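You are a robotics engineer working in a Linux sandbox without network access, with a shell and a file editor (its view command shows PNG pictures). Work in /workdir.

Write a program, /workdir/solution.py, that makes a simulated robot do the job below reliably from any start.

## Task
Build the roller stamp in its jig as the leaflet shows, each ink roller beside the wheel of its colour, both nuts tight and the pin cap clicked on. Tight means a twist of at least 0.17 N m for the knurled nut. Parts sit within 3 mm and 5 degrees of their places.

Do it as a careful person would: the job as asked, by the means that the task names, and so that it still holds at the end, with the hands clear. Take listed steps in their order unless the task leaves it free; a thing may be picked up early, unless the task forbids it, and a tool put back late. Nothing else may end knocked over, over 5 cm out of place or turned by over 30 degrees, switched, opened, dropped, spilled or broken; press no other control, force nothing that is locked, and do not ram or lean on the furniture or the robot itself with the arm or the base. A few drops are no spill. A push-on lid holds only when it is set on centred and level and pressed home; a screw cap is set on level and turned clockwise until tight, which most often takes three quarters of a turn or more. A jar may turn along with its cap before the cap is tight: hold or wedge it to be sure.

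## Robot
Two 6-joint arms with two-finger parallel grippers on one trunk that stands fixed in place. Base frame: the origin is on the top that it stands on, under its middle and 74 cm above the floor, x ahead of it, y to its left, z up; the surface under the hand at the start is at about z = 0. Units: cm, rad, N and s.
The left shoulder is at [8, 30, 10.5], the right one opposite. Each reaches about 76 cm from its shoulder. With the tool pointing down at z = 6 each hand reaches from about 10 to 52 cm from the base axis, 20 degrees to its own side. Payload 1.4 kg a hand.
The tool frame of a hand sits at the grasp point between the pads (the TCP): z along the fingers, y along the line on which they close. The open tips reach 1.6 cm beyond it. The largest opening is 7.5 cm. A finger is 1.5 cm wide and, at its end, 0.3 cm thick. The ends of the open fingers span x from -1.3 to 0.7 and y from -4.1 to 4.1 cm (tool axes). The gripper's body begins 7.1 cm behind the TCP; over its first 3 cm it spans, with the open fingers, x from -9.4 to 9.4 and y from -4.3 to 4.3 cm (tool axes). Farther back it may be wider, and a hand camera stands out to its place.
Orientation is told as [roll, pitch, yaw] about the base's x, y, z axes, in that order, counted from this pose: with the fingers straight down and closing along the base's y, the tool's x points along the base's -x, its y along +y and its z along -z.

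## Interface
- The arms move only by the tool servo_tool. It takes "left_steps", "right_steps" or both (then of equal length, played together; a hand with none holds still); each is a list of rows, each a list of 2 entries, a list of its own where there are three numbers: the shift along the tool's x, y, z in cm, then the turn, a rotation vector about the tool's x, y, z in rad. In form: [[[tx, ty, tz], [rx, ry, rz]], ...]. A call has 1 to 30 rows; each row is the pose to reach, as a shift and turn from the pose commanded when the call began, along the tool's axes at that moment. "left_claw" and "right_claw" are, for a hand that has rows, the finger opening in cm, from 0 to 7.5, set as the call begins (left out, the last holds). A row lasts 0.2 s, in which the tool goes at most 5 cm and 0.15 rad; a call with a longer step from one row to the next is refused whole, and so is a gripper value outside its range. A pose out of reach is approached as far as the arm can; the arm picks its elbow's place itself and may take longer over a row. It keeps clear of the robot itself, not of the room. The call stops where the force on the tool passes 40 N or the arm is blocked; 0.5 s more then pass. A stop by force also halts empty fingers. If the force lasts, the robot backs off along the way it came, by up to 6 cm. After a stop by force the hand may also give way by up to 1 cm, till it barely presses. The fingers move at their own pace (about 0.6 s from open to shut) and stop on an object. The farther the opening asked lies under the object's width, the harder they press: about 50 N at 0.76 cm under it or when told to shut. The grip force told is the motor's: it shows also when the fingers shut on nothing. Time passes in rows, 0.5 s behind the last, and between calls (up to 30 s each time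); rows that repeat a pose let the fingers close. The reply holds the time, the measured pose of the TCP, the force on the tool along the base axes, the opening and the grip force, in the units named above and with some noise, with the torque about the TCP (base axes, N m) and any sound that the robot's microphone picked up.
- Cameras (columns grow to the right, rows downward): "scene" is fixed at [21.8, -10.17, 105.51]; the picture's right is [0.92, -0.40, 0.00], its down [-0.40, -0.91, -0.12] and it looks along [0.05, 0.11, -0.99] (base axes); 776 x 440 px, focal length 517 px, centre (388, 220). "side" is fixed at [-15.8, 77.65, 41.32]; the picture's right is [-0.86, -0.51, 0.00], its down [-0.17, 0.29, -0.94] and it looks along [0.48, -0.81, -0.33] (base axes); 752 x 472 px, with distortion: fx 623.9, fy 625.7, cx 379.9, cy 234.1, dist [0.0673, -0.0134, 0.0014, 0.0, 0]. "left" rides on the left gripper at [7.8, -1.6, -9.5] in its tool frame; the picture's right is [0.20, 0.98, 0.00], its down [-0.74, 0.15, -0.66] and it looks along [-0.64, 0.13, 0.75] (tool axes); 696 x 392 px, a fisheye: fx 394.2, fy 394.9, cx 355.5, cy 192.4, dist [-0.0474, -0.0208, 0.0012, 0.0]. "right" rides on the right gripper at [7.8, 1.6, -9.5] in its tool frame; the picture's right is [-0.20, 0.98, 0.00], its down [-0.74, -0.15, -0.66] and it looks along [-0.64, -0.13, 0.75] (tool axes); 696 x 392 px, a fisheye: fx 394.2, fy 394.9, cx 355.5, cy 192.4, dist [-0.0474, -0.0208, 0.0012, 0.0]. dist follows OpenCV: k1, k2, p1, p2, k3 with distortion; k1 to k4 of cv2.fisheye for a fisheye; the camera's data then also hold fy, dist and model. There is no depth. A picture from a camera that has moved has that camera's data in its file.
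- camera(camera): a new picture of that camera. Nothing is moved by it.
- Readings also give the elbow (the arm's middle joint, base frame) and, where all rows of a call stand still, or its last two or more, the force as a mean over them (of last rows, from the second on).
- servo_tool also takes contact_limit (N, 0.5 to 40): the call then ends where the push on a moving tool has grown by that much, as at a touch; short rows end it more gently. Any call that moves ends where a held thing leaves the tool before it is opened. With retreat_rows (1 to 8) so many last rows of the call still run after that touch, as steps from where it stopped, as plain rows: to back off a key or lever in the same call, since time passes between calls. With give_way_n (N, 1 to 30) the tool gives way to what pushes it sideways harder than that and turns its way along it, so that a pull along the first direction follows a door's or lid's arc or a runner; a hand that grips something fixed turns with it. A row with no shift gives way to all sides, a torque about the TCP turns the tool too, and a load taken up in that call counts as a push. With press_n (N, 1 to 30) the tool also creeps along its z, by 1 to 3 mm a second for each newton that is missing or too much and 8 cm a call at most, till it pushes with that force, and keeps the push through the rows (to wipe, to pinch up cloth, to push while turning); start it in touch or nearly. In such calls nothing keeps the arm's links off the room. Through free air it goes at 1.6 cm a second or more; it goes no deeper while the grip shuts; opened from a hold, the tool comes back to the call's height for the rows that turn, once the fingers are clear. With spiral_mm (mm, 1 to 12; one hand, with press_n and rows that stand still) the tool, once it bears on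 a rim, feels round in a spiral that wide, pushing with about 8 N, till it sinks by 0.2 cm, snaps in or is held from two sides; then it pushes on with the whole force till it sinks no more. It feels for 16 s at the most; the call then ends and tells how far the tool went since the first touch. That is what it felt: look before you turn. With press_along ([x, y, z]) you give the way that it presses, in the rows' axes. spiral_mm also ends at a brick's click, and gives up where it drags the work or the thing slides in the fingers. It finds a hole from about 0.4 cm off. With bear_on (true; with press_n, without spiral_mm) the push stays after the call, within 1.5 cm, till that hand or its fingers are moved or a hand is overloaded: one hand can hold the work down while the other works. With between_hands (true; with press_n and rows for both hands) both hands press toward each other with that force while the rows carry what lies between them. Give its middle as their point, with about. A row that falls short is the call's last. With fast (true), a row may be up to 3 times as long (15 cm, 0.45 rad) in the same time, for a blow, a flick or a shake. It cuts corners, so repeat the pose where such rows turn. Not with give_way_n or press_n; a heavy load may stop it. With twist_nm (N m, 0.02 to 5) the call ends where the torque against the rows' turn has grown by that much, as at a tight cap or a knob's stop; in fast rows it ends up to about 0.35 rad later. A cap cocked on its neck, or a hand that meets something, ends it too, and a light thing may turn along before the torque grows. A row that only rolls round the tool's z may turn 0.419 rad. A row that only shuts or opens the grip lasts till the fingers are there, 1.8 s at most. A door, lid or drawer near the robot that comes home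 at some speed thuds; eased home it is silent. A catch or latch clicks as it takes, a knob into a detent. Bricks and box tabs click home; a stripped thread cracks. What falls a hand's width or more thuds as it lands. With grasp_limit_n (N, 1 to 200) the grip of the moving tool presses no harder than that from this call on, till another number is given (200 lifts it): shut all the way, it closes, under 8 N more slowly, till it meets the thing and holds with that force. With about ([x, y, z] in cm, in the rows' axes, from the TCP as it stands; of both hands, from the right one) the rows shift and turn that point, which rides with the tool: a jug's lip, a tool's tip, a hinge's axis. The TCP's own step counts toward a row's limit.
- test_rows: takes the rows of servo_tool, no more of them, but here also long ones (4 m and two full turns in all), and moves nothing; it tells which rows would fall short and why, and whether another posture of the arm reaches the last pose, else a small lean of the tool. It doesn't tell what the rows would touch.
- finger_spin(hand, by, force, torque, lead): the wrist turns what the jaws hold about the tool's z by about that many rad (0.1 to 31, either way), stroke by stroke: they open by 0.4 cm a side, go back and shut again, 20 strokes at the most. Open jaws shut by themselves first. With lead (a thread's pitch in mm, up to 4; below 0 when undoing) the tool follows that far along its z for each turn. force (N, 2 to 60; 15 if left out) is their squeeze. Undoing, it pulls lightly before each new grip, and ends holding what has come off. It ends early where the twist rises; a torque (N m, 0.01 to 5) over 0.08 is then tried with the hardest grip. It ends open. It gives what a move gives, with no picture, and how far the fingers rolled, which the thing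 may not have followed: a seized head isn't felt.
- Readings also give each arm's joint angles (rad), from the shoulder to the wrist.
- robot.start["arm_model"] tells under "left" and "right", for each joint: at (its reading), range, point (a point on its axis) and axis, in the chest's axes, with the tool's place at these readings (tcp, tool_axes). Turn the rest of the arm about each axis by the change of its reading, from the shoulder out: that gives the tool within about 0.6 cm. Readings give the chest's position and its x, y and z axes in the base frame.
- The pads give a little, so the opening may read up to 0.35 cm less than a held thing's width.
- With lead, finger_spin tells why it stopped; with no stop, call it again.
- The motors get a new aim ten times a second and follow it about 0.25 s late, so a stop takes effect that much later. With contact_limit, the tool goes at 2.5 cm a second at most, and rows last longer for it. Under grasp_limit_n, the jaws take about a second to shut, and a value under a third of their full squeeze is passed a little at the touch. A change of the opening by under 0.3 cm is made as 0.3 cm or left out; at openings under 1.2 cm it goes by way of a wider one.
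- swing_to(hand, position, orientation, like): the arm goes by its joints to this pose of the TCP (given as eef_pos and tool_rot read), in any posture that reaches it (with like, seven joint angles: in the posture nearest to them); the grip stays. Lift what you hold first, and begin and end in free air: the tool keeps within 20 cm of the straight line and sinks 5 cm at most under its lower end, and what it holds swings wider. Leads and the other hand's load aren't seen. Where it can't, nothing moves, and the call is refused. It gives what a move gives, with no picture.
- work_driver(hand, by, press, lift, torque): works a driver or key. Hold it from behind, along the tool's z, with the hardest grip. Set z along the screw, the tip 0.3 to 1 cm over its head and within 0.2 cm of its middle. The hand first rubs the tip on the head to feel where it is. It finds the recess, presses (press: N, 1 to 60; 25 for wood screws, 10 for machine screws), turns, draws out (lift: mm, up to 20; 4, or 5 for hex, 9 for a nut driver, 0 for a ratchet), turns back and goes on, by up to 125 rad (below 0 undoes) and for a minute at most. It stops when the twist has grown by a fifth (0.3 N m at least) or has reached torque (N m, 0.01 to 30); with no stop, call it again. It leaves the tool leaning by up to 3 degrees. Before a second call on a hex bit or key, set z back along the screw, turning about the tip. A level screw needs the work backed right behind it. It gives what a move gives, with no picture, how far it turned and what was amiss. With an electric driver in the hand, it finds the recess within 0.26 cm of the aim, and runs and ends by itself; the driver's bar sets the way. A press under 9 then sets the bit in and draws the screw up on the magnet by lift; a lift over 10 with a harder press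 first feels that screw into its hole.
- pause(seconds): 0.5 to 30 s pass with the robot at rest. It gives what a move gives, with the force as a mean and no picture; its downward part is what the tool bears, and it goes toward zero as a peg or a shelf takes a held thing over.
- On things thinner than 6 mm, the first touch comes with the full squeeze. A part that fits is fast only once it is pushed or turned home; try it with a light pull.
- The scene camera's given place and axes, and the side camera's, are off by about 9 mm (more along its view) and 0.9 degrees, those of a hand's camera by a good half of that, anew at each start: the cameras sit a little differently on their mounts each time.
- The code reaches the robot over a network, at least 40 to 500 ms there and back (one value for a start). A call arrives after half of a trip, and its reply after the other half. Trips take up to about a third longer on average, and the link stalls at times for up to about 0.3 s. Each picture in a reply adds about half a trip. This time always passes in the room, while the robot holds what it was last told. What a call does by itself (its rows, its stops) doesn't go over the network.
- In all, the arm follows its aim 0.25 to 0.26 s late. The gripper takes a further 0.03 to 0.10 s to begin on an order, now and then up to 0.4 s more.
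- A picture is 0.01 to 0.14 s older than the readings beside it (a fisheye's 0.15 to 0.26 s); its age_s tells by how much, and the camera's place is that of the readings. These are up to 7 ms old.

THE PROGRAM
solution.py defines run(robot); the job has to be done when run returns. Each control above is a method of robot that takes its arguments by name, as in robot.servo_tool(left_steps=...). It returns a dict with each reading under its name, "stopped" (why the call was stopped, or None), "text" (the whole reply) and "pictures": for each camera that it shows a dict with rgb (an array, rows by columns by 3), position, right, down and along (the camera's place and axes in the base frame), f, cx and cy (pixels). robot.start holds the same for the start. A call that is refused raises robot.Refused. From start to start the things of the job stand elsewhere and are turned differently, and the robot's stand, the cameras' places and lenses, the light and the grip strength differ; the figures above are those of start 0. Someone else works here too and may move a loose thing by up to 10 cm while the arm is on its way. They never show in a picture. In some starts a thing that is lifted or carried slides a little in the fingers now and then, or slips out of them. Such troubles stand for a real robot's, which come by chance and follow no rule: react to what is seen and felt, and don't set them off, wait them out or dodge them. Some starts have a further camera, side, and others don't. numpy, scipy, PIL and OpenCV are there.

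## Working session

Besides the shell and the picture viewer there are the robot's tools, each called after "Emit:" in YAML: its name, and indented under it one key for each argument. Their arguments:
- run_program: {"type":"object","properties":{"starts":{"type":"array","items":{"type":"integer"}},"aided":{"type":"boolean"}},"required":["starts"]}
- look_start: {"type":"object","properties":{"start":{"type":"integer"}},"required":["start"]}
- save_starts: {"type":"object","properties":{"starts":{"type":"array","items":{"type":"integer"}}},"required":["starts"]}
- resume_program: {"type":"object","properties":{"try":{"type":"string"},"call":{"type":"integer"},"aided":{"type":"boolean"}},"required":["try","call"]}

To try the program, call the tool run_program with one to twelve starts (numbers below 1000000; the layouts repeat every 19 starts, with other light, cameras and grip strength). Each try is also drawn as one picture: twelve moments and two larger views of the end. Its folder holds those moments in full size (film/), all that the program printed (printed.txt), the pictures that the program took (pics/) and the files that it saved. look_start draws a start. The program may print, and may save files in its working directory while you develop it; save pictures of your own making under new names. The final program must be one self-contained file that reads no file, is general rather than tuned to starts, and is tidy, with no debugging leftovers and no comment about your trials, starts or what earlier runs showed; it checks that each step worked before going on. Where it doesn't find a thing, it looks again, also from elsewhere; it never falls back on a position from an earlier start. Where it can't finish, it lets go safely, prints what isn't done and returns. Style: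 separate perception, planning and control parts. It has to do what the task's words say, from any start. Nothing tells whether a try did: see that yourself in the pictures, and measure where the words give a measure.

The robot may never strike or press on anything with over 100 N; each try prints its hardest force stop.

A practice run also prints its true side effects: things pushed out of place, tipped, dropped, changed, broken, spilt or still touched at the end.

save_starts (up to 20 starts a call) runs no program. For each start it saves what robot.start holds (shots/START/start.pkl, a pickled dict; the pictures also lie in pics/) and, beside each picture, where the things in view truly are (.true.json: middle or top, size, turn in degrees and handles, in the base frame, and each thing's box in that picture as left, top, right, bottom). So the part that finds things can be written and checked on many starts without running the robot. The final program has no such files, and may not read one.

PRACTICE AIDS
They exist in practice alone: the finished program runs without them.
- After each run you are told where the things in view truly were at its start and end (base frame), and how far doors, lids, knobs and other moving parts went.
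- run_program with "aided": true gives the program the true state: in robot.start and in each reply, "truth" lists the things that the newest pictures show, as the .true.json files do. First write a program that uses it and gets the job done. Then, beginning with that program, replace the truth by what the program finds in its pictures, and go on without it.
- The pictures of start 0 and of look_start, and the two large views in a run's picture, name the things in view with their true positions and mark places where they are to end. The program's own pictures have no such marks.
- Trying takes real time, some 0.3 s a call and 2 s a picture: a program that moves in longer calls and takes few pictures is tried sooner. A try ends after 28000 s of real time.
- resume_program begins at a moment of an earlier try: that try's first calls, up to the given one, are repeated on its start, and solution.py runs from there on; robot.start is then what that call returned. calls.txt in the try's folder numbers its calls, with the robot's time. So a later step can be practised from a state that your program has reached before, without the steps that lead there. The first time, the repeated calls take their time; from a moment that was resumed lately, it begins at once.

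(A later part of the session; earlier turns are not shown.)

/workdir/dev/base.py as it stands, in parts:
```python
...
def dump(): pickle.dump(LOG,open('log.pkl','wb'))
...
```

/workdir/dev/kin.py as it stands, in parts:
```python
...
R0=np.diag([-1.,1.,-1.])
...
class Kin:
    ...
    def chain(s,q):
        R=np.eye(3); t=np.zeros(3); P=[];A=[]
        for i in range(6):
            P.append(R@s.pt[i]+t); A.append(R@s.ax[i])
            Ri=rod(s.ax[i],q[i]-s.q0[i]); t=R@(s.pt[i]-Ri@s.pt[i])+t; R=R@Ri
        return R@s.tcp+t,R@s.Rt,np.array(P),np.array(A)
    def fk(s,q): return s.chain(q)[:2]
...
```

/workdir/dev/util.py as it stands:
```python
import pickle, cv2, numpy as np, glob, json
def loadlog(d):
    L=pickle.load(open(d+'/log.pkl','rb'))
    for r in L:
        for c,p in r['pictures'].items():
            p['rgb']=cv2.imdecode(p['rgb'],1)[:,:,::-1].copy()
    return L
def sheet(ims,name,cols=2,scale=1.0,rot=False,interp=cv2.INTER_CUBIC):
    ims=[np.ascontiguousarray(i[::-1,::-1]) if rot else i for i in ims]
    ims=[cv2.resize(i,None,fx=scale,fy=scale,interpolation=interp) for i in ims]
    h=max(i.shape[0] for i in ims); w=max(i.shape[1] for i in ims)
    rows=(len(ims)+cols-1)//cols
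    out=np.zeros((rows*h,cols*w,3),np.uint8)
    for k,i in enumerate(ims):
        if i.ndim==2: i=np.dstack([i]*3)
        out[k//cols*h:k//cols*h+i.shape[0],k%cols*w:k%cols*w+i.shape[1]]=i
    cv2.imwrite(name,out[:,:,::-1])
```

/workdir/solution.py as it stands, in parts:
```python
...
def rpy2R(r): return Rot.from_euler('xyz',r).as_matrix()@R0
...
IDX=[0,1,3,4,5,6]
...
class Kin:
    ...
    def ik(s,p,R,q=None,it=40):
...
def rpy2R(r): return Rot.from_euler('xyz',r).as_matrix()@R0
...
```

```bash
cd /workdir; ls -l --time-style=full-iso runs/005_start*/{solution.py,log.pkl}; python3 -c "import matplotlib; print(matplotlib.__version__)"; python3 -c "import numba"; which gcc cc; pip list 2>/dev/null | head -40; python3 - <<'E'
import sys; sys.path.insert(0,'dev')
from util import *; from kin import *
np.set_printoptions(precision=1,suppress=True,linewidth=200)
L=loadlog('runs/005_start15'); K=Kin(L[0],'left')
M=[r for r in L if r['tag']=='move']
pq=pc=None
for r in M[:78]:
    q=np.array(r['left_joint angles'])[IDX]
    q2=K.ik(np.array(r['left_eef_pos']),rpy2R(r['left_tool_rot']),q)[0]
    if pq is not None: print('dcmd',(r['qc']-pc)*1e3,'dq',(q2-pq)*1e3,'err',(q2-r['qc'])*1e3, r['left_force'])
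    pq,pc=q2,r['qc']
E
```

```text
-rw-r--r-- 1 agent agent 19024631 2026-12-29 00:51:08.844469255 +0000 runs/005_start15/log.pkl
-rw-r--r-- 1 agent agent     4957 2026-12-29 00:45:58.755557058 +0000 runs/005_start15/solution.py
-rw-r--r-- 1 agent agent 23133221 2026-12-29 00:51:08.372469235 +0000 runs/005_start4/log.pkl
-rw-r--r-- 1 agent agent     4957 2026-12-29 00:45:58.598816946 +0000 runs/005_start4/solution.py
dcmd [  0.9  36.  -28.5  35.9 -15.1  -6.1] dq [ 1.1 25.7 -2.1  1.4 -2.3  1.2] err [ -3.9 -12.2   8.4 -12.    1.    8.2] [-3.3, 1.6, -2.8]
dcmd [ 25.3 -43.3  32.4 -73.7  35.3   9.2] dq [ 23.7  -9.2   6.2 -40.4  21.5   1.3] err [ -5.5  21.9 -17.8  21.3 -12.8   0.3] [5.2, -0.8, 3.5]
dcmd [-39.8  30.3 -19.7  34.1 -49.6 -10.8] dq [-23.2   2.4  -0.1   1.2 -18.5  -1.1] err [ 11.1  -6.1   1.8 -11.6  18.3  10. ] [-1.8, -0.4, -1.3]
dcmd [-10.1 -42.1  35.8 -13.8  28.1  46.2] dq [-11.5 -10.4  12.3  -1.1   3.6  20.5] err [  9.6  25.6 -21.6   1.1  -6.3 -15.8] [3.9, -2.2, 3.6]
dcmd [ 60.7  37.  -16.7  -0.3 -26.   -0.9] dq [40.5  2.3 -0.4 -0.3 -7.   3.4] err [-10.5  -9.1  -5.3   1.2  12.7 -11.5] [-0.8, 1.7, 0.5]
dcmd [-35.6 -48.7   6.6  40.   36.2  -4.2] dq [-19.4 -17.4  -0.6  20.4   9.1   0.6] err [  5.7  22.3 -12.6 -18.4 -14.4  -6.7] [4.5, -1.6, 2.0]
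dcmd [-38.1  33.  -13.1 -57.1   2.3  -5.2] dq [-38.    2.8  -0.1 -16.6   2.7  -0.2] err [  5.8  -7.9   0.5  22.1 -14.   -1.8] [-1.7, 0.1, 0.6]
dcmd [ 44.3 -21.5  30.4  35.8 -10.4  -8. ] dq [29.9 -0.4  9.5  1.8 -2.9 -0.9] err [ -8.5  13.1 -20.4 -11.8  -6.4   5.3] [3.1, -0.4, 2.4]
dcmd [-35.6  44.8 -12.5  22.2 -25.5   3.9] dq [-21.6  15.5   4.   11.4  -4.6  -0.2] err [  5.4 -16.2  -3.9 -22.7  14.5   1.2] [-1.3, 0.2, -0.5]
dcmd [  3.5 -59.   13.8   5.9  54.8 -26.4] dq [  0.6 -22.2   1.9  10.3  25.7 -13. ] err [  2.6  20.7 -15.8 -18.3 -14.7  14.7] [2.9, -2.2, 2.6]
dcmd [  6.6  -6.  -16.8 -11.3  -3.3 -15.2] dq [  1.   -7.5  -2.3   1.6  -0.7 -16.4] err [ -3.1  19.2  -1.4  -5.4 -12.1  13.5] [3.0, -1.3, 0.8]
dcmd [ -4.7  50.6  12.7  19.5 -54.8  16. ] dq [  0.5  18.7   2.6   5.2 -24.3   0.6] err [  2.1 -12.7 -11.5 -19.7  18.4  -1.9] [-1.0, -0.2, 0.2]
dcmd [ 54.4 -17.3 -17.2 -75.1  41.8  35. ] dq [ 43.1   0.3  -2.2 -36.    8.4  20.8] err [ -9.1   4.9   3.5  19.5 -15.1 -16. ] [1.5, 1.3, 0.4]
dcmd [ -5.4  37.    5.7  17.7   7.6 -56.6] dq [ -0.3  17.1   3.3  -1.2   5.2 -26.9] err [ -4.  -15.    1.2   0.6 -17.5  13.7] [-1.8, 0.2, -0.2]
dcmd [-12.9 -48.3   0.2   6.9 -26.5  15.7] dq [-5.  -9.1 -3.   2.  -3.   2.8] err [ 4.  24.2 -2.  -4.3  6.   0.8] [2.5, -1.7, -0.3]
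dcmd [ -5.6   4.6 -17.2  -6.3  -4.5   4.2] dq [-1.1 -1.2 -0.8 -0.  -1.  -0.1] err [ 8.4 18.3 14.4  2.   9.5 -3.5] [0.3, 0.1, -1.7]
dcmd [-23.4  18.2  -0.6  28.8  15.7   0.4] dq [-22.1   0.7   0.8   4.6   3.2   0.9] err [  9.7   0.8  15.8 -22.2  -3.   -3. ] [-1.6, -0.8, -2.6]
dcmd [ 30.5  -0.   17.2 -15.3  -4.4  -9.4] dq [18.1 -0.6  0.2 -0.6 -0.2 -0.8] err [-2.6  0.2 -1.1 -7.5  1.2  5.6] [0.7, 1.0, -0.3]
dcmd [  5.2 -15.6 -22.1 -10.7 -11.4  22.7] dq [-0.6 -0.9  0.2 -1.3 -2.8  0.4] err [ -8.3  14.9  21.2   2.    9.8 -16.7] [0.4, 1.4, -2.3]
dcmd [-11.9  -4.6   4.8  13.9  16.3 -12.3] dq [-3.4  1.2 -3.1  3.   3.2  0.6] err [ 0.2 20.7 13.3 -8.9 -3.4 -3.8] [0.4, 0.1, -3.0]
dcmd [-4.5 28.4 14.  -2.2 -8.7 -3.5] dq [-0.3  0.6  1.4 -1.  -1.1 -0.3] err [ 4.4 -7.1  0.6 -7.7  4.2 -0.6] [-0.1, 0.8, 0.0]
dcmd [-19.1 -25.5 -17.7  -2.   -5.4   8.4] dq [-16.3  -2.5   0.   -0.5  -1.3  -1.3] err [  7.2  15.8  18.3  -6.2   8.3 -10.2] [0.4, -1.1, -1.8]
dcmd [34.5 22.9 20.3 17.8 11.4 13.6] dq [18.9  1.6 -0.1  5.6  2.1 10.5] err [ -8.4  -5.4  -2.1 -18.5  -1.  -13.3] [-0.3, 1.3, -0.7]
dcmd [-11.3 -11.  -28.6 -10.8 -15.4 -31.4] dq [-1.7 -1.9 -2.  -0.2 -3.  -3.6] err [ 1.2  3.7 24.4 -7.8 11.4 14.5] [-1.0, 0.3, -3.7]
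dcmd [-7.3 11.4  8.7 11.2 12.5  0.7] dq [-5.   2.1 -0.3  0.3  0.7 -1. ] err [  3.5  -5.6  15.4 -18.7  -0.5  12.9] [-1.3, 0.7, -3.5]
dcmd [ 18.4 -15.3   0.    3.1 -16.   23.4] dq [ 6.6 -1.5 -0.5  7.  -2.4  2.5] err [ -8.3   8.3  14.8 -14.9  13.2  -8. ] [-1.0, 1.2, -3.5]
dcmd [-31.1  -0.4  -2.5  -0.2  10.6   9.6] dq [-14.8   1.   -1.6   0.7   2.3   1.1] err [  8.    9.6  15.7 -14.    4.9 -16.5] [1.4, -1.2, -0.9]
dcmd [ 17.5  12.   11.6 -21.3   0.2  -1.4] dq [ 5.9 -0.   1.3 -1.2  0.3  7.5] err [-3.6 -2.5  5.4  6.1  4.9 -7.6] [-0.6, 1.7, -0.9]
dcmd [-11.    2.    4.3   4.8   7.  -20. ] dq [-7.1 -0.2 -0.3  0.4 -1.2 -3.9] err [ 0.3 -4.7  0.8  1.7 -3.2  8.5] [-0.6, -0.8, 0.6]
dcmd [  3.6  -9.7 -14.8   2.7   6.6  -1.9] dq [ 3.7  0.1 -0.8 -0.2  4.5  1.6] err [ 0.3  5.1 14.9 -1.2 -5.3 12. ] [-2.6, 0.3, -2.5]
dcmd [  7.3  -1.2   3.9   8.2 -19.1   0.4] dq [ 2.7  0.2 -0.9  0.7 -4.1 -0.2] err [-4.2  6.5 10.1 -8.7  9.7 11.4] [-0.5, 1.3, -1.3]
dcmd [ 5.  -3.6 12.8 -6.  15.8  6.5] dq [ 2.2 -0.1  0.   0.1  2.1  0.2] err [-7.1 10.  -2.6 -2.7 -4.   5. ] [1.7, 1.1, -0.6]
dcmd [-12.7  10.  -16.5  -3.2  -8.7  -3.1] dq [-1.5  0.7 -0.6 -0.1 -0.4 -1.5] err [ 4.1  0.7 13.2  0.4  4.2  6.6] [-1.3, 0.4, -1.7]
dcmd [ -4.7 -10.8  10.7  -1.2   8.4   2.6] dq [-3.3  0.2 -0.6  0.4  0.5  1.6] err [ 5.5 11.7  2.   1.9 -3.7  5.7] [0.8, -1.1, -0.2]
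dcmd [14.7 10.2  0.8 -2.  -0.2 -7.1] dq [ 5.7 -0.7  0.7 -1.  -0.3 -1.2] err [-3.4  0.8  1.8  2.9 -3.9 11.5] [-0.7, 0.2, -0.7]
dcmd [-15.7   4.6  -1.2   9.7  -5.1   7.2] dq [-4.8  0.4  0.4  0.3  0.9  3. ] err [ 7.5 -3.4  3.4 -6.5  2.1  7.4] [-2.0, 0.1, -0.7]
dcmd [ -0.8 -15.5   2.7  -4.1  -7.4   6.8] dq [-0.  -1.7  0.9 -1.2 -2.2 -1. ] err [ 8.2 10.4  1.6 -3.6  7.3 -0.5] [1.1, 0.0, 0.8]
dcmd [  2.4   6.5 -10.6   2.9   2.4 -16.4] dq [-0.9  0.1 -0.1 -0.  -0.3 -0.9] err [ 4.9  4.1 12.1 -6.6  4.6 15. ] [-1.2, -0.2, -1.7]
dcmd [-2.2 -6.7  1.  -3.6  3.5 16.5] dq [ 0.9  0.5 -1.7  1.2  2.8  2.8] err [ 8.  11.3  9.5 -1.8  4.   1.3] [0.6, -0.4, -0.7]
dcmd [ 18.2  12.4   9.6   6.2   9.8 -18.7] dq [ 6.  -0.6  1.3 -0.7  1.1 -2.9] err [-4.2 -1.7  1.2 -8.6 -4.6 17.1] [0.7, 0.8, 1.0]
dcmd [-16.7  -8.7 -11.6  -4.9 -13.6   4.8] dq [-6.   0.4 -1.9  1.5 -2.3 -0.9] err [ 6.6  7.4 10.8 -2.2  6.6 11.4] [0.3, 0.1, -1.0]
dcmd [ 3.4 -5.3 12.9  1.   6.9 -4.6] dq [ 0.1 -0.4  0.3  0.1  0.   0.1] err [ 3.3 12.3 -1.8 -3.2 -0.2 16.1] [1.8, -0.6, 2.6]
dcmd [-35.8 -32.  -44.8 -43.  -42.1 -30.7] dq [-30.6 -28.  -21.3 -19.8 -25.3 -30.2] err [ 8.4 16.2 21.7 20.  16.6 16.6] [-0.6, -1.6, -1.9]
dcmd [8. 8. 8. 8. 8. 8.] dq [ 1.  -0.4 -0.5  0.9 -2.1 -2.8] err [ 1.4  7.9 13.2 13.   6.5  5.7] [-0.2, -0.2, -1.6]
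dcmd [4. 4. 4. 4. 4. 4.] dq [ 1.5  0.8 -0.8  1.  -0.8  0.4] err [-1.1  4.6  8.4 10.   1.7  2.2] [-1.4, 0.9, -1.4]
dcmd [4. 4. 4. 4. 4. 4.] dq [ 3.2  0.6  0.8 -1.4  3.1  3. ] err [-1.9  1.2  5.2  4.6  0.9  1.2] [0.4, 0.4, -0.1]
dcmd [4. 4. 4. 4. 4. 4.] dq [ 0.4 -0.3  0.7 -0.3 -0.6 -1.5] err [-5.5 -3.1  1.8  0.3 -3.7 -4.3] [-0.1, 0.9, -0.5]
dcmd [4. 4. 4. 4. 4. 4.] dq [ 1.6 -0.   0.4 -0.4 -0.2 -0.4] err [-8.  -7.1 -1.8 -4.1 -7.9 -8.7] [0.6, 1.5, 0.9]
dcmd [4. 4. 4. 4. 4. 4.] dq [1.4 0.3 0.4 0.3 0.5 1.3] err [-10.5 -10.8  -5.4  -7.9 -11.4 -11.4] [-0.8, 1.6, -0.2]
dcmd [4. 4. 4. 4. 4. 4.] dq [ 6.1 -0.9  0.7  0.1  0.7  2. ] err [ -8.4 -15.7  -8.7 -11.7 -14.6 -13.4] [-0.5, 1.4, 1.9]
dcmd [4. 4. 4. 4. 4. 4.] dq [ 4.5  7.4 -0.5  1.   4.5  1.4] err [ -7.9 -12.2 -13.1 -14.7 -14.1 -16. ] [-0.2, 1.5, 0.6]
dcmd [4. 4. 4. 4. 4. 4.] dq [3.6 6.5 1.3 2.2 0.5 1.5] err [ -8.3  -9.7 -15.9 -16.5 -17.6 -18.5] [-0.1, 1.4, 0.1]
dcmd [4. 4. 4. 4. 4. 4.] dq [ 1.  -1.   3.6  0.3  2.7  7.6] err [-11.3 -14.7 -16.3 -20.2 -18.9 -14.9] [-0.1, 1.5, 2.1]
dcmd [4. 4. 4. 4. 4. 4.] dq [ 6.9  6.8 -1.2  5.4  6.1  3.7] err [ -8.4 -11.9 -21.4 -18.8 -16.8 -15.2] [-0.6, 0.6, 2.4]
dcmd [4. 4. 4. 4. 4. 4.] dq [ 6.6 -0.2  7.   2.3  6.3  4.4] err [ -5.9 -16.1 -18.4 -20.6 -14.5 -14.8] [0.6, 1.6, 2.1]
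dcmd [4. 4. 4. 4. 4. 4.] dq [3.7 5.3 6.  2.9 6.4 8.4] err [ -6.1 -14.8 -16.4 -21.7 -12.1 -10.4] [0.9, 1.5, 1.3]
dcmd [4. 4. 4. 4. 4. 4.] dq [ 0.1  4.9  1.   6.1  0.1 -1.8] err [-10.1 -13.9 -19.4 -19.6 -16.  -16.2] [1.0, 0.8, 2.0]
dcmd [4. 4. 4. 4. 4. 4.] dq [5.9 2.8 4.5 4.9 5.  4.8] err [ -8.2 -15.1 -18.9 -18.8 -15.  -15.4] [0.9, 1.2, 1.7]
dcmd [4. 4. 4. 4. 4. 4.] dq [3.4 4.3 3.8 4.  2.  1.5] err [ -8.8 -14.8 -19.1 -18.8 -17.  -17.9] [1.0, 1.0, 2.0]
dcmd [4. 4. 4. 4. 4. 4.] dq [1.8 4.9 4.5 3.7 2.  1.8] err [-11.  -13.8 -18.6 -19.1 -18.9 -20.1] [-0.1, 2.6, 2.2]
dcmd [-4. -4. -4. -4. -4. -4.] dq [ 0.  -0.5  1.5 -0.1 -0.   0. ] err [ -7.  -10.3 -13.1 -15.2 -14.9 -16.1] [-0.8, 1.2, 0.8]
dcmd [-4. -4. -4. -4. -4. -4.] dq [ 0.   0.1 -0.5  0.4 -0.   0. ] err [ -3.   -6.2  -9.6 -10.8 -10.9 -12.1] [0.2, -0.4, 1.3]
dcmd [-4. -4. -4. -4. -4. -4.] dq [-0.   0.1 -0.5  0.4  0.  -0. ] err [ 1.  -2.1 -6.  -6.4 -6.9 -8.1] [-0.5, 0.7, 1.6]
dcmd [-4. -4. -4. -4. -4. -4.] dq [-5.1 -2.   2.3 -2.3 -2.5 -2.1] err [-0.1 -0.2  0.2 -4.7 -5.4 -6.1] [0.5, -0.9, 0.6]
dcmd [-4. -4. -4. -4. -4. -4.] dq [ 1.2  1.4 -1.7  1.4  2.8  3.1] err [5.1 5.3 2.5 0.7 1.4 1. ] [1.2, -0.9, 0.7]
dcmd [-4. -4. -4. -4. -4. -4.] dq [-2.2  0.1 -0.5  0.3 -2.6 -2.2] err [6.9 9.4 6.  5.  2.8 2.8] [0.0, -0.9, -1.8]
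dcmd [-4. -4. -4. -4. -4. -4.] dq [-1.4  0.5 -1.2  0.7  0.1  0.6] err [ 9.5 13.9  8.8  9.7  6.9  7.4] [-0.4, -0.7, -2.1]
dcmd [-4. -4. -4. -4. -4. -4.] dq [-6.2 -1.   0.6 -1.6 -0.2 -1.2] err [ 7.3 16.9 13.4 12.1 10.7 10.2] [2.2, -1.1, -0.8]
dcmd [-4. -4. -4. -4. -4. -4.] dq [-3.3 -1.8  0.1 -0.3 -0.8 -3.2] err [ 8.  19.1 17.5 15.8 13.9 11. ] [0.7, -2.5, -1.0]
dcmd [-4. -4. -4. -4. -4. -4.] dq [-6.  -0.6 -1.8  0.2 -7.  -3.9] err [ 6.  22.5 19.7 19.9 11.  11.1] [0.8, -1.6, -2.3]
dcmd [-4. -4. -4. -4. -4. -4.] dq [-1.8 -4.5 -1.4 -4.1 -0.7  0.2] err [ 8.3 21.9 22.3 19.8 14.3 15.3] [-0.4, -2.4, -2.7]
dcmd [-4. -4. -4. -4. -4. -4.] dq [-5.4 -2.  -3.4 -1.7 -2.5 -2.3] err [ 6.9 24.  22.9 22.1 15.8 17. ] [-0.2, -1.8, -3.2]
dcmd [-4. -4. -4. -4. -4. -4.] dq [-3.3 -2.5 -8.4 -1.2 -5.1 -8. ] err [ 7.6 25.4 18.5 24.9 14.7 12.9] [1.2, -2.3, -2.6]
dcmd [-4. -4. -4. -4. -4. -4.] dq [-3.9 -6.6  1.3 -7.8 -3.8  0. ] err [ 7.6 22.8 23.8 21.2 14.9 17. ] [0.9, -1.9, -2.5]
dcmd [-4. -4. -4. -4. -4. -4.] dq [-3.7 -5.4 -8.  -3.6 -1.5 -5.5] err [ 8.  21.4 19.9 21.6 17.3 15.5] [0.1, -1.3, -1.6]
dcmd [-4. -4. -4. -4. -4. -4.] dq [-3.5 -5.2 -0.7 -5.1 -7.3 -7.1] err [ 8.5 20.2 23.2 20.5 14.  12.4] [0.2, -1.1, -3.0]
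dcmd [ 526.5  342.7 -161.6  -91.1    3.1 1503.8] dq [ 513.5  306.5 -167.4  -87.4   -9.1 1472.5] err [ -4.5 -15.9  17.3  24.1   1.8 -18.8] [-3.9, 4.8, -2.7]Traceback (most recent call last):
  File "<string>", line 1, in <module>
    import matplotlib; print(matplotlib.__version__)
    ^^^^^^^^^^^^^^^^^
ModuleNotFoundError: No module named 'matplotlib'
Traceback (most recent call last):
  File "<string>", line 1, in <module>
    import numba
ModuleNotFoundError: No module named 'numba'
which: no gcc in (/usr/local/sbin:/usr/local/bin:/usr/sbin:/usr/bin:/sbin:/bin)
which: no cc in (/usr/local/sbin:/usr/local/bin:/usr/sbin:/usr/bin:/sbin:/bin)
```

```bash
cd /workdir && python3 - <<'E'
import sys; sys.path.insert(0,'dev')
from util import *; from kin import *
np.set_printoptions(precision=4,suppress=True,linewidth=200)
L=loadlog('runs/005_start4'); K=Kin(L[0],'left')
P=[r['pictures']['left']['rgb'] for r in L if r['tag']=='pic']
sheet(P[:24],'/tmp/a.png',4,0.65,True)
out=[]
for i,r in enumerate(L):
    if r['tag']=='pic':
        m=L[i-1]; c=r['pictures']['left']
        p=np.array(m['left_eef_pos']); R=rpy2R(m['left_tool_rot']); Rc=np.c_[c['right'],c['down'],c['along']]
        q=np.array(m['left_joint angles'])[IDX]; pk,Rk=K.fk(q)
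        out.append(np.r_[R.T@(c['position']-p),Rot.from_matrix(R.T@Rc).as_rotvec(),Rk.T@(c['position']-pk),Rot.from_matrix(Rk.T@Rc).as_rotvec(),pk-p,Rot.from_matrix(R.T@Rk).as_rotvec()])
out=np.array(out); print(out.mean(0)); print(out.std(0))
print('right still', np.std([r['right_eef_pos']+r['right_tool_rot']+r['right_joint angles'] for r in L if r['tag']=='move'],axis=0))
E
```

```text
[ 7.8039 -1.6089 -9.4932 -0.5993 -0.4881  1.3057  7.8059 -1.6067 -9.501  -0.5993 -0.4882  1.3057  0.0032 -0.0024 -0.0067  0.      0.0001 -0.    ]
[0.029  0.032  0.0221 0.0012 0.0019 0.0027 0.0321 0.0333 0.0303 0.0015 0.0017 0.0027 0.0209 0.0192 0.0268 0.001  0.0009 0.001 ]
right still [0.     0.008  0.     0.     0.     0.001  0.     0.     0.     0.     0.     0.     0.0005]
```

View /tmp/a.png

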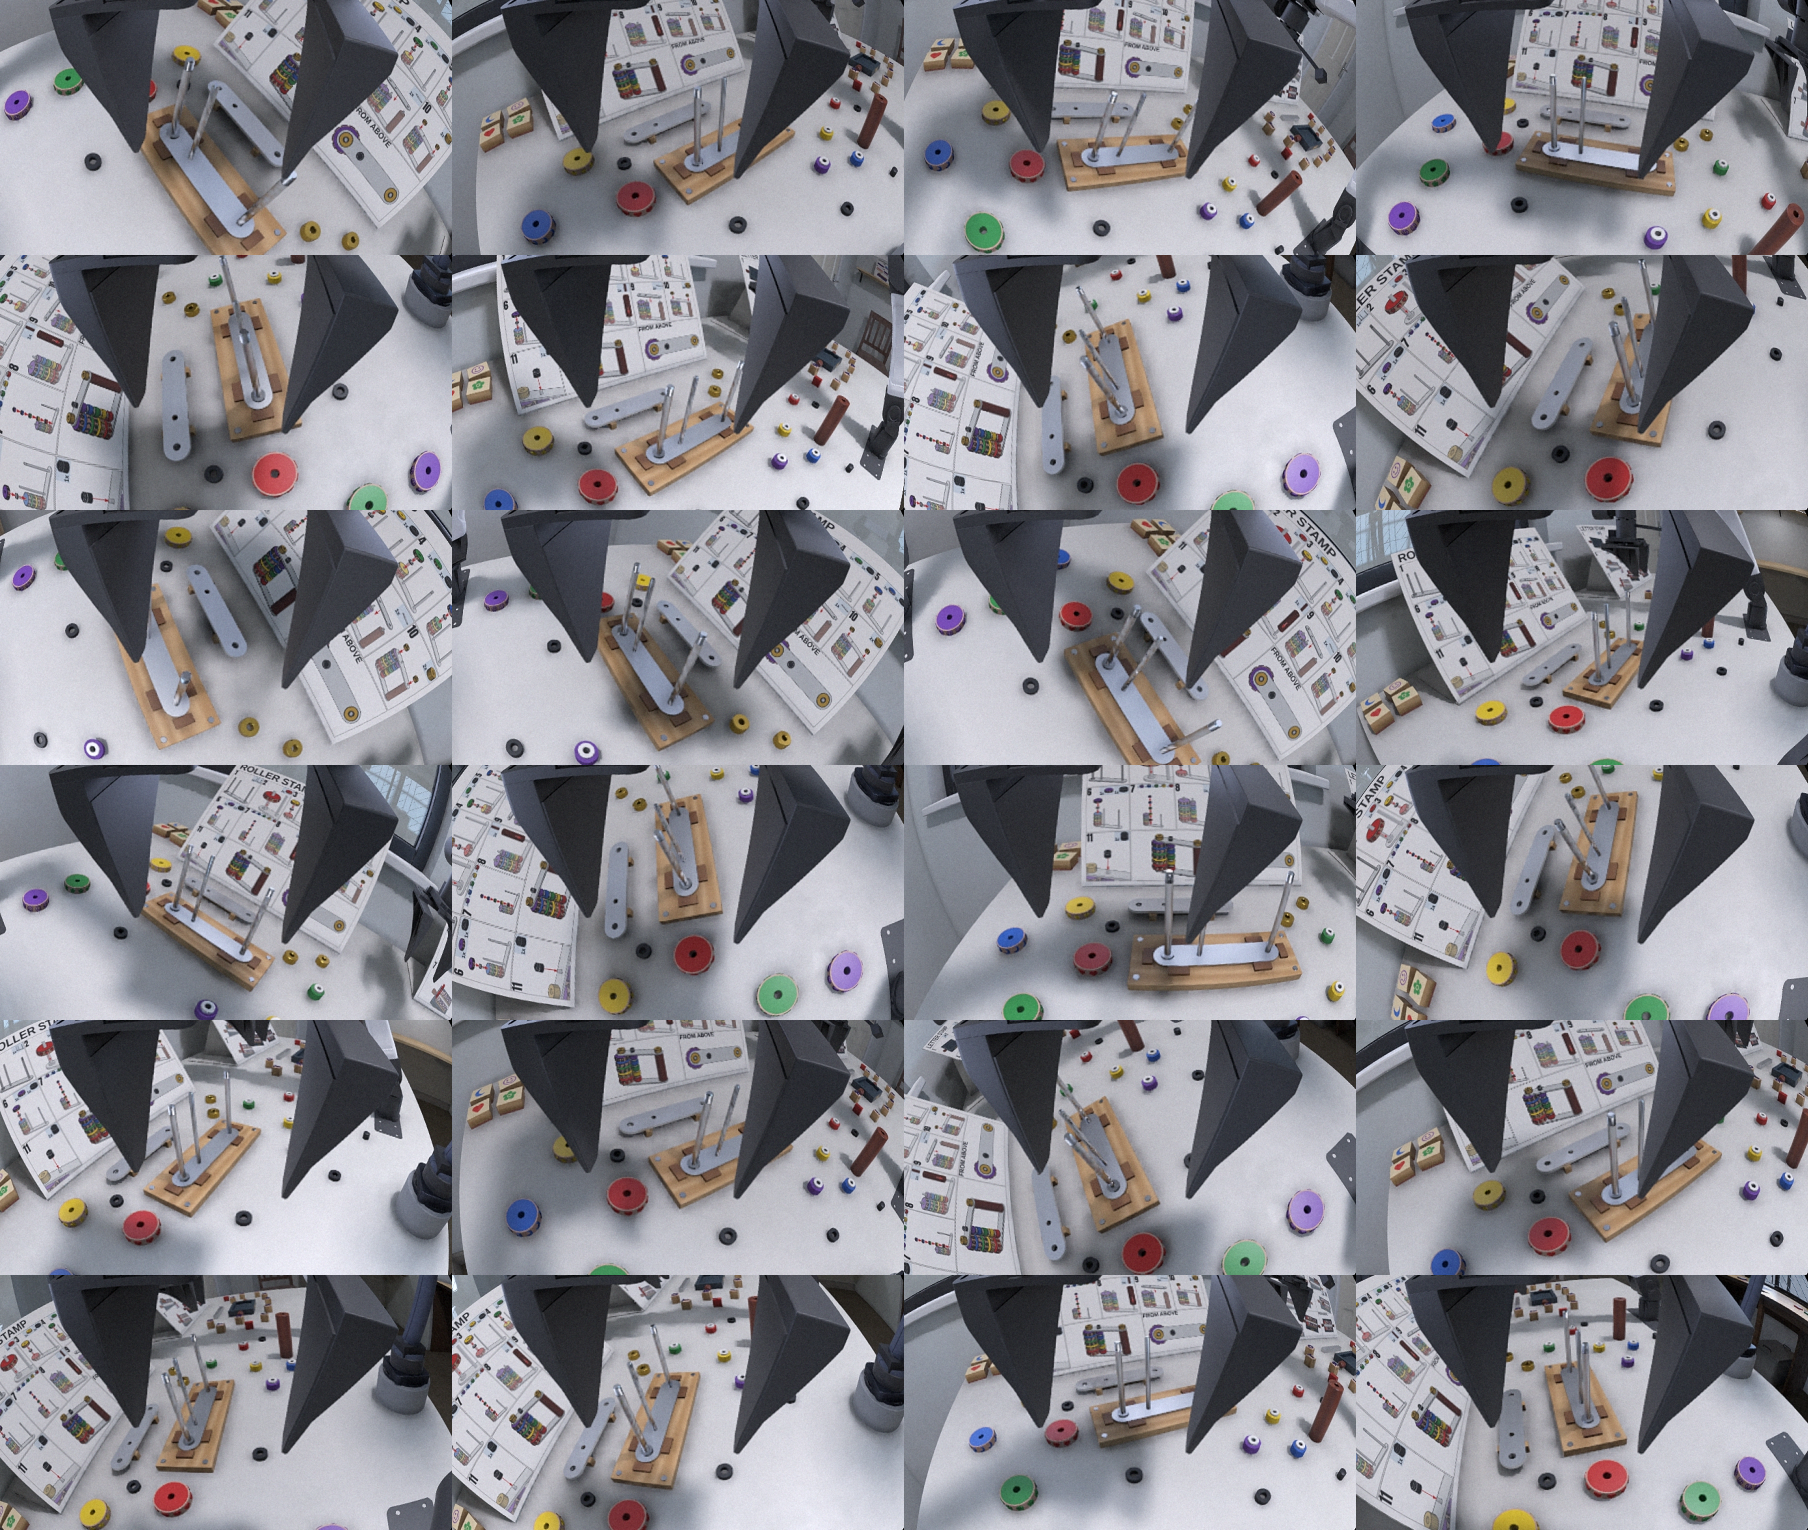

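```bash
cd /workdir && cat > dev/sfm.py <<'E'
import sys; sys.path.insert(0,'/workdir/dev')
from util import *; from kin import *
import scipy.sparse as sp, scipy.sparse.linalg as spl
F=np.array([394.2,394.9]); C=np.array([355.5,192.4]); D=np.array([-0.0474,-0.0208,0.0012,0.0])
def proj(X):
    r=np.hypot(X[...,0],X[...,1])+1e-12; t=np.arctan2(r,X[...,2]); t2=t*t
    td=t*(1+t2*(D[0]+t2*(D[1]+t2*(D[2]+t2*D[3]))))
    return X[...,:2]*(td/r)[...,None]*F+C
def unproj(u):
    v=(np.asarray(u,float)-C)/F; td=np.hypot(v[...,0],v[...,1])+1e-12; t=td.copy()
    for _ in range(10):
        t2=t*t; t=t-(t*(1+t2*(D[0]+t2*(D[1]+t2*D[2])))-td)/(1+t2*(3*D[0]+t2*(5*D[1]+7*t2*D[2])))
    return np.concatenate([v*(np.sin(t)/td)[...,None],np.cos(t)[...,None]],-1)
def tri(ps,ds):
    A=sum(np.eye(3)-np.outer(d,d) for d in ds); b=sum((np.eye(3)-np.outer(d,d))@p for p,d in zip(ps,ds)); return np.linalg.solve(A+1e-9*np.eye(3),b)
def ba(pos,Rs,X,ci,pi,uv,p0,R0_,it=15,sig=1.0,wp=0.3,wr=3):
    n=len(pos); m=len(X)
    for k in range(it):
        Y=np.einsum('nji,nj->ni',Rs[ci],X[pi]-pos[ci]); u=proj(Y); e=uv-u
        Jy=np.stack([(proj(Y+1e-4*np.eye(3)[a])-u)/1e-4 for a in range(3)],-1)
        JX=np.einsum('nab,ncb->nac',Jy,Rs[ci]); Jr=np.cross(Jy,Y[:,None,:])
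        w=1/np.sqrt(1+(e**2).sum(1)/sig**2)
        N=len(ci); rows=np.repeat(np.arange(2*N),9)
        cols=np.concatenate([ci[:,None]*6+np.arange(6),6*n+pi[:,None]*3+np.arange(3)],1)[:,None,:].repeat(2,1).ravel()
        J=sp.csr_matrix(((np.concatenate([-JX,Jr,JX],2)*w[:,None,None]).ravel(),(rows,cols)),shape=(2*N,6*n+3*m))
        pw=np.r_[np.tile([wp]*3+[wr]*3,n),np.full(3*m,1e-2)]**2
        pe=np.r_[np.c_[p0-pos,Rot.from_matrix(np.einsum('nji,njk->nik',Rs,R0_)).as_rotvec()].ravel(),np.zeros(3*m)]
        H=(J.T@J+sp.diags(pw)).tocsc(); g=J.T@(e*w[:,None]).ravel()+pw*pe
        Hp=H[6*n:,6*n:].tobsr((3,3)); Hi=sp.bsr_matrix((np.linalg.inv(Hp.data),Hp.indices,Hp.indptr)).tocsr(); B=H[:6*n,6*n:]
        dc=np.linalg.solve((H[:6*n,:6*n]-B@Hi@B.T).toarray(),g[:6*n]-B@(Hi@g[6*n:])); dx=Hi@(g[6*n:]-B.T@dc)
        dc=dc.reshape(n,6); pos=pos+dc[:,:3]; Rs=Rs@Rot.from_rotvec(dc[:,3:]).as_matrix(); X=X+dx.reshape(m,3)
    return pos,Rs,X,np.linalg.norm(e,axis=1)
def sfm(run,side='left'):
    L=loadlog(run); idx=[i for i,r in enumerate(L) if r['tag']=='pic' and side in r['pictures']]
    cams=[L[i]['pictures'][side] for i in idx]
    p0=np.array([c['position'] for c in cams]); R0_=Rot.from_matrix(np.array([np.c_[c['right'],c['down'],c['along']] for c in cams])).as_matrix()
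    G=[cv2.cvtColor(c['rgb'],cv2.COLOR_RGB2GRAY) for c in cams]
    mask=cv2.erode((cv2.GaussianBlur(np.percentile(G,40,axis=0),(0,0),2)>85).astype(np.uint8),np.ones((9,9)))
    sift=cv2.SIFT_create(contrastThreshold=0.02,enable_precise_upscale=True); KP=[];DS=[]
    for g in G:
        k,d=sift.detectAndCompute(g,mask); KP.append(np.array([a.pt for a in k])); DS.append(np.sqrt(d/d.sum(1,keepdims=True)))
    n=len(G); rays=[unproj(k) for k in KP]; bf=cv2.BFMatcher(); par={}
    def find(a):
        while par.setdefault(a,a)!=a: a=par[a]
        return a
    for i in range(n):
        for j in range(i):
            ms=[(a.queryIdx,a.trainIdx) for a,b in bf.knnMatch(DS[i],DS[j],k=2) if a.distance<0.7*b.distance]
            if len(ms)<15: continue
            ms=np.array(ms); a=rays[i][ms[:,0]]; b=rays[j][ms[:,1]]
            E,inl=cv2.findEssentialMat(a[:,:2]/a[:,2:],b[:,:2]/b[:,2:],np.eye(3),cv2.RANSAC,0.999,1.0/394)
            if E is None or inl.sum()<15: continue
            for x,y in ms[inl.ravel()>0]: par[find((i,x))]=find((j,y))
    T={}
    for a in list(par): T.setdefault(find(a),[]).append(a)
    T=[t for t in T.values() if len(t)>=3 and len({a for a,b in t})==len(t)]
    X=np.array([tri([p0[a] for a,b in t],[R0_[a]@rays[a][b] for a,b in t]) for t in T])
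    ci=np.array([a for t in T for a,b in t]); pi=np.array([k for k,t in enumerate(T) for _ in t]); uv=np.array([KP[a][b] for t in T for a,b in t])
    e=np.linalg.norm(uv-proj(np.einsum('nji,nj->ni',R0_[ci],X[pi]-p0[ci])),axis=1); print('initial',np.median(e),len(T),len(ci))
    ok=(e<40)&(np.linalg.norm(X[pi]-p0[ci],axis=1)>8)&(np.linalg.norm(X[pi]-p0[ci],axis=1)<120)
    pos,Rs=p0,R0_
    for sig,thr in ((5,6),(1.5,2),(0.5,1.2),(0.4,9)):
        ci,pi,uv=ci[ok],pi[ok],uv[ok]
        pos,Rs,X,e=ba(pos,Rs,X,ci,pi,uv,p0,R0_,sig=sig); ok=e<thr; ok&=np.bincount(pi[ok],minlength=len(X))[pi]>=3; print(np.median(e),ok.sum())
    print(np.bincount(ci,minlength=n))
    pickle.dump(dict(idx=idx,pos=pos,Rs=Rs,p0=p0,R0=R0_,X=X,ci=ci,pi=pi,uv=uv),open(run+'/sfm.pkl','wb'))
    np.set_printoptions(precision=2,suppress=True,linewidth=200)
    d=np.c_[np.einsum('nji,nj->ni',R0_,pos-p0),np.degrees(Rot.from_matrix(np.einsum('nji,njk->nik',R0_,Rs)).as_rotvec())]
    print(d.mean(0),d.std(0))
if __name__=='__main__':
    for r in sys.argv[1:]: sfm(r)
E
time python3 dev/sfm.py runs/005_start15 runs/005_start4
```

```text
initial 2.7730212195683297 1820 11493
0.3226623126040798 10990
0.29175419477917597 10618
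0.23470984808561163 9864
0.20980054564930412 9864
[146 208 185 136 270 243 298 252 118 131 181 200 206 283 151 285 301 149
 265 201 304 361 155 206 218  92 284 221 351 231 111 246 251 251 339 121
 105 160 226 193 239 312 157 176 345]
[-0.   -0.   -0.02 -0.66  0.17 -0.49] [0.13 0.15 0.11 0.43 0.5  0.52]
initial 2.6567152537018868 2080 12413
0.3468173152313777 11597
0.3076700217452607 11233
0.24666396811378674 10361
0.21915053038298918 10361
[149 237 246 162 261 263 287 255 117 155 188 244 205 243 194 281 288 199 282 240 340 355 169 189 261  98 272 241 331 283 138 248 254 243 343 143  91 177 250 233 206 268 171 216 345]
[-0.14  0.06  0.02 -0.29 -0.46 -0.03] [0.24 0.2  0.12 0.28 0.3  0.31]
real	1m0.668s
user	1m18.545s
sys	0m0.790s
```

```bash
cd /workdir && cat > dev/gauge.py <<'E'
from sfm import *
np.set_printoptions(precision=3,suppress=True,linewidth=200)
def truth(n):
    seen={}
    for f in glob.glob(f'/workdir/shots/{n%19}/pics/*.true.json'):
        for t in json.load(open(f))['things']: seen[(t['name'],tuple(t['centre']))]=t
    return list(seen.values())
def samp(im,uv):
    sh=uv.shape[:-1]; uv=uv.reshape(-1,sh[-1],2).astype(np.float32)
    return cv2.remap(im,uv[...,0],uv[...,1],cv2.INTER_LINEAR,borderMode=cv2.BORDER_CONSTANT).reshape(sh+(-1,))
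def rect(im,p,R,c,hx,hy,res):
    xs=np.arange(hx,-hx,-res); ys=np.arange(hy,-hy,-res)
    X=np.stack(np.broadcast_arrays(xs[:,None]+c[0],ys[None]+c[1],c[2]),-1)
    return samp(im,proj((X-p)@R))
def circfit(im,p,R,c,r,w=0.8):
    c=np.array(c,float); a=np.linspace(0,2*np.pi,60,endpoint=False); n=np.c_[np.cos(a),np.sin(a),0*a]
    for w in (w,w/2,0.12):
        s=np.linspace(-w,w,41); X=c+n[:,None]*(r+s)[None,:,None]; uv=proj((X-p)@R)
        if uv[...,0].min()<0 or uv[...,0].max()>695 or uv[...,1].min()<0 or uv[...,1].max()>391: return None
        v=samp(im.astype(np.float32),uv); ch=v/(v.sum(-1,keepdims=True)+30); ref=np.median(ch[:,0],axis=0)
        d=np.linalg.norm(ch-ref,axis=-1); t=0.5*np.median(d[:,-1]) if w>0.2 else 0.5*np.median(d.max(1))
        k=np.argmax(d>t,axis=1); ok=k>0; i=np.arange(60); f=(t-d[i,k-1])/(d[i,k]-d[i,k-1]+1e-9); off=s[k-1]+f*(s[1]-s[0])
        if ok.sum()<40: return None
        A=np.c_[n[:,:2],np.ones(60)]; ww=ok*1.
        for _ in range(10):
            x=np.linalg.lstsq(A*ww[:,None],off*ww,rcond=None)[0]; e=off-A@x; ww=ok/np.sqrt(1+(e/0.03)**2)
        c[:2]+=x[:2]; r+=x[2]
    return (c,r) if np.mean(np.abs(e)<0.06)>0.7 else None
def anchor(run,start,side='left'):
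    L=loadlog(run); S=pickle.load(open(run+'/sfm.pkl','rb')); A=[];B=[]
    for t in truth(start):
        if 'wheel' not in t['name']: continue
        c=np.array(t['centre'][:2]+[1.2]); ps=[];ds=[];rr=[]
        for k,i in enumerate(S['idx']):
            f=circfit(L[i]['pictures'][side]['rgb'],S['pos'][k],S['Rs'][k],c,2.2)
            if f: ps.append(S['pos'][k]); d=f[0]-ps[-1]; ds.append(d/np.linalg.norm(d)); rr.append(f[1])
        if len(ps)<5: continue
        ps=np.array(ps);ds=np.array(ds)
        for _ in range(3):
            X=tri(ps,ds); e=np.linalg.norm(np.cross(X-ps,ds),axis=1); ok=e<max(0.05,2.5*np.median(e)); ps=ps[ok];ds=ds[ok]
        print(t['name'],len(ps),c,X,np.median(e),np.median(rr)); A.append(X);B.append(c)
    A=np.array(A);B=np.array(B); a=A-A.mean(0); b=B-B.mean(0)
    R=Rot.align_vectors(b,a)[0]; s=np.sqrt((b**2).sum()/(a**2).sum()); print('scale',s,'rot',np.degrees(R.as_rotvec()),'res',(s*R.apply(a)-b).ravel())
    T=lambda X:s*R.apply(X-A.mean(0))+B.mean(0)
    S['posw']=T(S['pos']); S['Rw']=R.as_matrix()@S['Rs']; S['Xw']=T(S['X']); pickle.dump(S,open(run+'/sfm.pkl','wb'))
if __name__=='__main__':
    anchor('runs/005_start15',15); anchor('runs/005_start4',4)
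E
python3 dev/gauge.py
```

```text
red picture wheel 32 [23.  14.5  1.2] [23.105 13.956  1.163] 0.03278217908877058 2.0870685534099653
yellow picture wheel 15 [38.  21.1  1.2] [38.023 20.194  1.002] 0.013841968526841445 2.1622010582713944
purple picture wheel 12 [17.1 27.5  1.2] [17.536 26.897  1.041] 0.03763640255522305 2.0355753039692854
scale 1.0137039731401674 rot [ 0.686 -0.326  1.088] res [-0.002 -0.007  0.    -0.002  0.004 -0.     0.005  0.003  0.   ]
red picture wheel 29 [34.  18.1  1.2] [34.519 18.076  1.178] 0.019512131498597807 2.1612505357757508
yellow picture wheel 21 [44.5 22.4  1.2] [45.323 22.014  1.121] 0.020050431752474993 2.1846400196262987
green picture wheel 11 [25.1 24.4  1.2] [25.661 24.815  1.164] 0.04078773591356128 2.109878952720774
purple picture wheel 13 [16.4 23.9  1.2] [16.764 24.603  1.163] 0.013968770369523117 2.140799046254737
scale 0.9813011032729755 rot [ 0.368 -0.12   2.1  ] res [ 0.031  0.024  0.002 -0.016 -0.025 -0.005  0.001  0.014  0.012 -0.016 -0.013 -0.009]
```

```bash
cd /workdir && cat > dev/fitk.py <<'E'
from gauge import *
from scipy.optimize import least_squares
CAMP=np.array([7.8,-1.6,-9.5]); CAMR=Rot.from_rotvec([-0.5993,-0.4881,1.3057]).as_matrix()
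def grav(K,q):
    p,R,P,A=K.chain(q)
    coms=[(1,(P[1]+P[2])/2,1.4),(2,(P[2]+P[3])/2,1.0),(3,(P[3]+P[4])/2,0.45),(4,(P[4]+P[5])/2,0.35),(5,p+R@[0.6,0,-9],0.75)]
    return np.array([sum(A[j]@np.cross(c-P[j],[0,0,-9.81*m])/100 for k,c,m in coms if k>=j) for j in range(6)])
def data(run):
    L=loadlog(run); S=pickle.load(open(run+'/sfm.pkl','rb')); K=Kin(L[0],'left')
    Q=[];E=[]
    for k,i in enumerate(S['idx']):
        Rt=S['R0'][k]@CAMR.T; pt=S['p0'][k]-Rt@CAMP
        q=K.ik(pt,Rt,np.array(L[i-1]['left_joint angles'])[IDX])[0]; Q.append(q); E.append(L[i-1]['qc']-q)
    return K,S,np.array(Q),np.array(E),np.array([grav(K,q) for q in Q])
if __name__=='__main__':
  for run in ('runs/005_start15','runs/005_start4'):
    K,S,Q,E,G=data(run)
    print('G',G.mean(0),G.std(0))
    def res(x,mode):
        out=[]; Rg=Rot.from_rotvec(x[12:15]).as_matrix()
        for k,q in enumerate(Q):
            dq=x[:6].copy()
            if mode>=1: dq+=x[19:25]*G[k]
            if mode>=2: dq+=x[25:31]*np.sign(E[k])
            if mode>=3: dq+=x[31:37]*np.tanh(G[k]/0.05)
            if mode>=4: dq+=x[37:43]*(q-Q.mean(0))
            p,R=K.fk(q+dq); pc=p+R@(CAMP+x[6:9]); Rc=R@Rot.from_rotvec(x[9:12]).as_matrix()@CAMR
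            c=np.array([30,15,1]); pw=(1+x[18])*Rg@(S['posw'][k]-c)+c+x[15:18]
            out.append(np.r_[pw-pc,15*Rot.from_matrix(Rg@S['Rw'][k]@Rc.T).as_rotvec()])
        return np.r_[np.ravel(out),x[:6]*1,x[6:9]*0.1,x[9:12]*4,x[12:15]*20,x[15:18]*1,x[18]*30,x[19:]*0.5]
    for mode in range(5):
        f=least_squares(res,np.zeros(43),args=(mode,)); x=f.x; r=f.fun[:6*len(Q)].reshape(-1,6)
        print('mode',mode,'rms',r.std(0)*[1,1,1,3.82,3.82,3.82]); print(' off',x[:6],'mount',x[6:12],'gauge',x[12:19]); print(' ',x[19:].reshape(-1,6)[:mode])
E
python3 dev/fitk.py
```

```text
G [ 0.     4.48   5.238  0.279 -0.089  0.019] [0.    1.965 0.194 0.208 0.313 0.079]
mode 0 rms [0.053 0.068 0.058 0.147 0.149 0.214]
 off [-0.009  0.001  0.009  0.011  0.008  0.023] mount [ 0.317 -0.064 -0.716 -0.001 -0.018 -0.001] gauge [-0.006  0.008  0.007 -0.252  0.039  0.017 -0.   ]
  []
mode 1 rms [0.051 0.064 0.06  0.146 0.136 0.203]
 off [-0.009  0.001  0.005  0.01   0.008  0.023] mount [ 0.334 -0.068 -0.684 -0.001 -0.016 -0.001] gauge [-0.005  0.008  0.007 -0.268  0.053 -0.011 -0.   ]
  [[0.    0.    0.001 0.005 0.003 0.015]]
mode 2 rms [0.036 0.031 0.057 0.096 0.103 0.085]
 off [-0.009  0.006  0.004  0.012  0.007  0.024] mount [ 0.344 -0.055 -0.686 -0.001 -0.017 -0.001] gauge [-0.004  0.01   0.007 -0.245  0.04  -0.004 -0.001]
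  [[ 0.    -0.    -0.     0.003 -0.     0.007]
 [-0.003 -0.    -0.    -0.001 -0.002 -0.003]]
mode 3 rms [0.035 0.032 0.057 0.096 0.1   0.083]
 off [-0.009  0.004  0.     0.011  0.007  0.023] mount [ 0.347 -0.054 -0.698 -0.001 -0.017 -0.001] gauge [-0.004  0.01   0.007 -0.24   0.036 -0.005 -0.001]
  [[-0.    -0.     0.001  0.001 -0.004 -0.006]
 [-0.003 -0.    -0.    -0.001 -0.002 -0.003]
 [ 0.     0.001  0.002  0.002  0.002  0.001]]
mode 4 rms [0.033 0.03  0.056 0.1   0.104 0.08 ]
 off [-0.009  0.02  -0.003  0.016  0.007  0.024] mount [ 0.351 -0.055 -0.633 -0.001 -0.019 -0.001] gauge [-0.005  0.01   0.007 -0.198  0.002 -0.015  0.001]
  [[ 0.    -0.003  0.002 -0.004 -0.009 -0.006]
 [-0.003 -0.    -0.    -0.001 -0.002 -0.003]
 [ 0.    -0.    -0.011  0.002  0.001  0.002]
 [-0.     0.024  0.007 -0.001 -0.003  0.001]]
G [ 0.     4.462  5.239  0.283 -0.09   0.019] [0.    1.97  0.194 0.208 0.313 0.079]
mode 0 rms [0.053 0.063 0.046 0.128 0.128 0.192]
 off [-0.005  0.004  0.01  -0.     0.001  0.032] mount [-0.588 -0.354  0.134  0.007 -0.007  0.001] gauge [-0.007  0.014  0.004 -0.082 -0.01   0.014 -0.002]
  []
mode 1 rms [0.05  0.056 0.043 0.138 0.116 0.165]
 off [-0.005  0.002 -0.005 -0.001  0.002  0.031] mount [-0.564 -0.36   0.162  0.007 -0.005  0.001] gauge [-0.006  0.014  0.003 -0.109  0.014 -0.026 -0.002]
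  [[0.    0.    0.003 0.004 0.003 0.021]]
mode 2 rms [0.032 0.025 0.042 0.101 0.098 0.075]
 off [-0.005  0.006 -0.007  0.     0.001  0.032] mount [-0.556 -0.351  0.157  0.007 -0.006  0.001] gauge [-0.005  0.015  0.003 -0.09   0.003 -0.021 -0.003]
  [[ 0.     0.     0.003  0.003  0.001  0.013]
 [-0.003 -0.001 -0.    -0.001 -0.001 -0.003]]
mode 3 rms [0.03  0.026 0.042 0.102 0.093 0.074]
 off [-0.005  0.006 -0.002 -0.001  0.001  0.032] mount [-0.555 -0.351  0.146  0.007 -0.005  0.001] gauge [-0.006  0.015  0.003 -0.088  0.    -0.021 -0.003]
  [[-0.     0.     0.003  0.    -0.001 -0.007]
 [-0.003 -0.001 -0.    -0.001 -0.001 -0.003]
 [ 0.     0.    -0.007  0.001  0.001  0.002]]
mode 4 rms [0.03  0.023 0.041 0.1   0.091 0.073]
 off [-0.005  0.023 -0.006  0.     0.001  0.031] mount [-0.542 -0.351  0.174  0.007 -0.006  0.001] gauge [-0.006  0.015  0.003 -0.068 -0.014 -0.03  -0.002]
  [[ 0.    -0.003  0.006 -0.001 -0.001 -0.008]
 [-0.003 -0.001 -0.    -0.001 -0.001 -0.002]
 [-0.    -0.001 -0.022  0.002  0.001  0.002]
 [ 0.002  0.033  0.004  0.005  0.001 -0.   ]]
```

```bash
cd /workdir && cat > /tmp/t.py <<'E'
import sys; sys.path.insert(0,'/workdir/dev')
from gauge import *
run='runs/005_start4'
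L=loadlog(run); S=pickle.load(open(run+'/sfm.pkl','rb'))
Rg=Rot.from_rotvec([-0.006,0.015,0.003]).as_matrix(); c=np.array([30,15,1]); pos=(S['posw']-c)@Rg.T*0.997+c+[-0.09,0,-0.02]; Rs=Rg@S['Rw']
ims=[L[i]['pictures']['left']['rgb'] for i in S['idx']]
G=[cv2.cvtColor(i,cv2.COLOR_RGB2GRAY) for i in ims]
mask=cv2.erode((cv2.GaussianBlur(np.percentile(G,40,axis=0),(0,0),2)>75).astype(np.uint8),np.ones((9,9)))
out=[]
for z in (1.2,1.6):
    st=[]
    for k,im in enumerate(ims):
        im=im.astype(np.float32); im=im/np.median(im[mask>0])*160; im[mask==0]=np.nan
        r=rect(im,pos[k],Rs[k],[38,7,z],10,14,0.025); r[r.sum(-1)==0]=np.nan; st.append(r)
    out.append(np.nan_to_num(np.nanmedian(st,axis=0)).clip(0,255).astype(np.uint8))
sheet(out,'/tmp/a.png',1)
E
python3 /tmp/t.py 2>/dev/null
```

```text
(no output)
```

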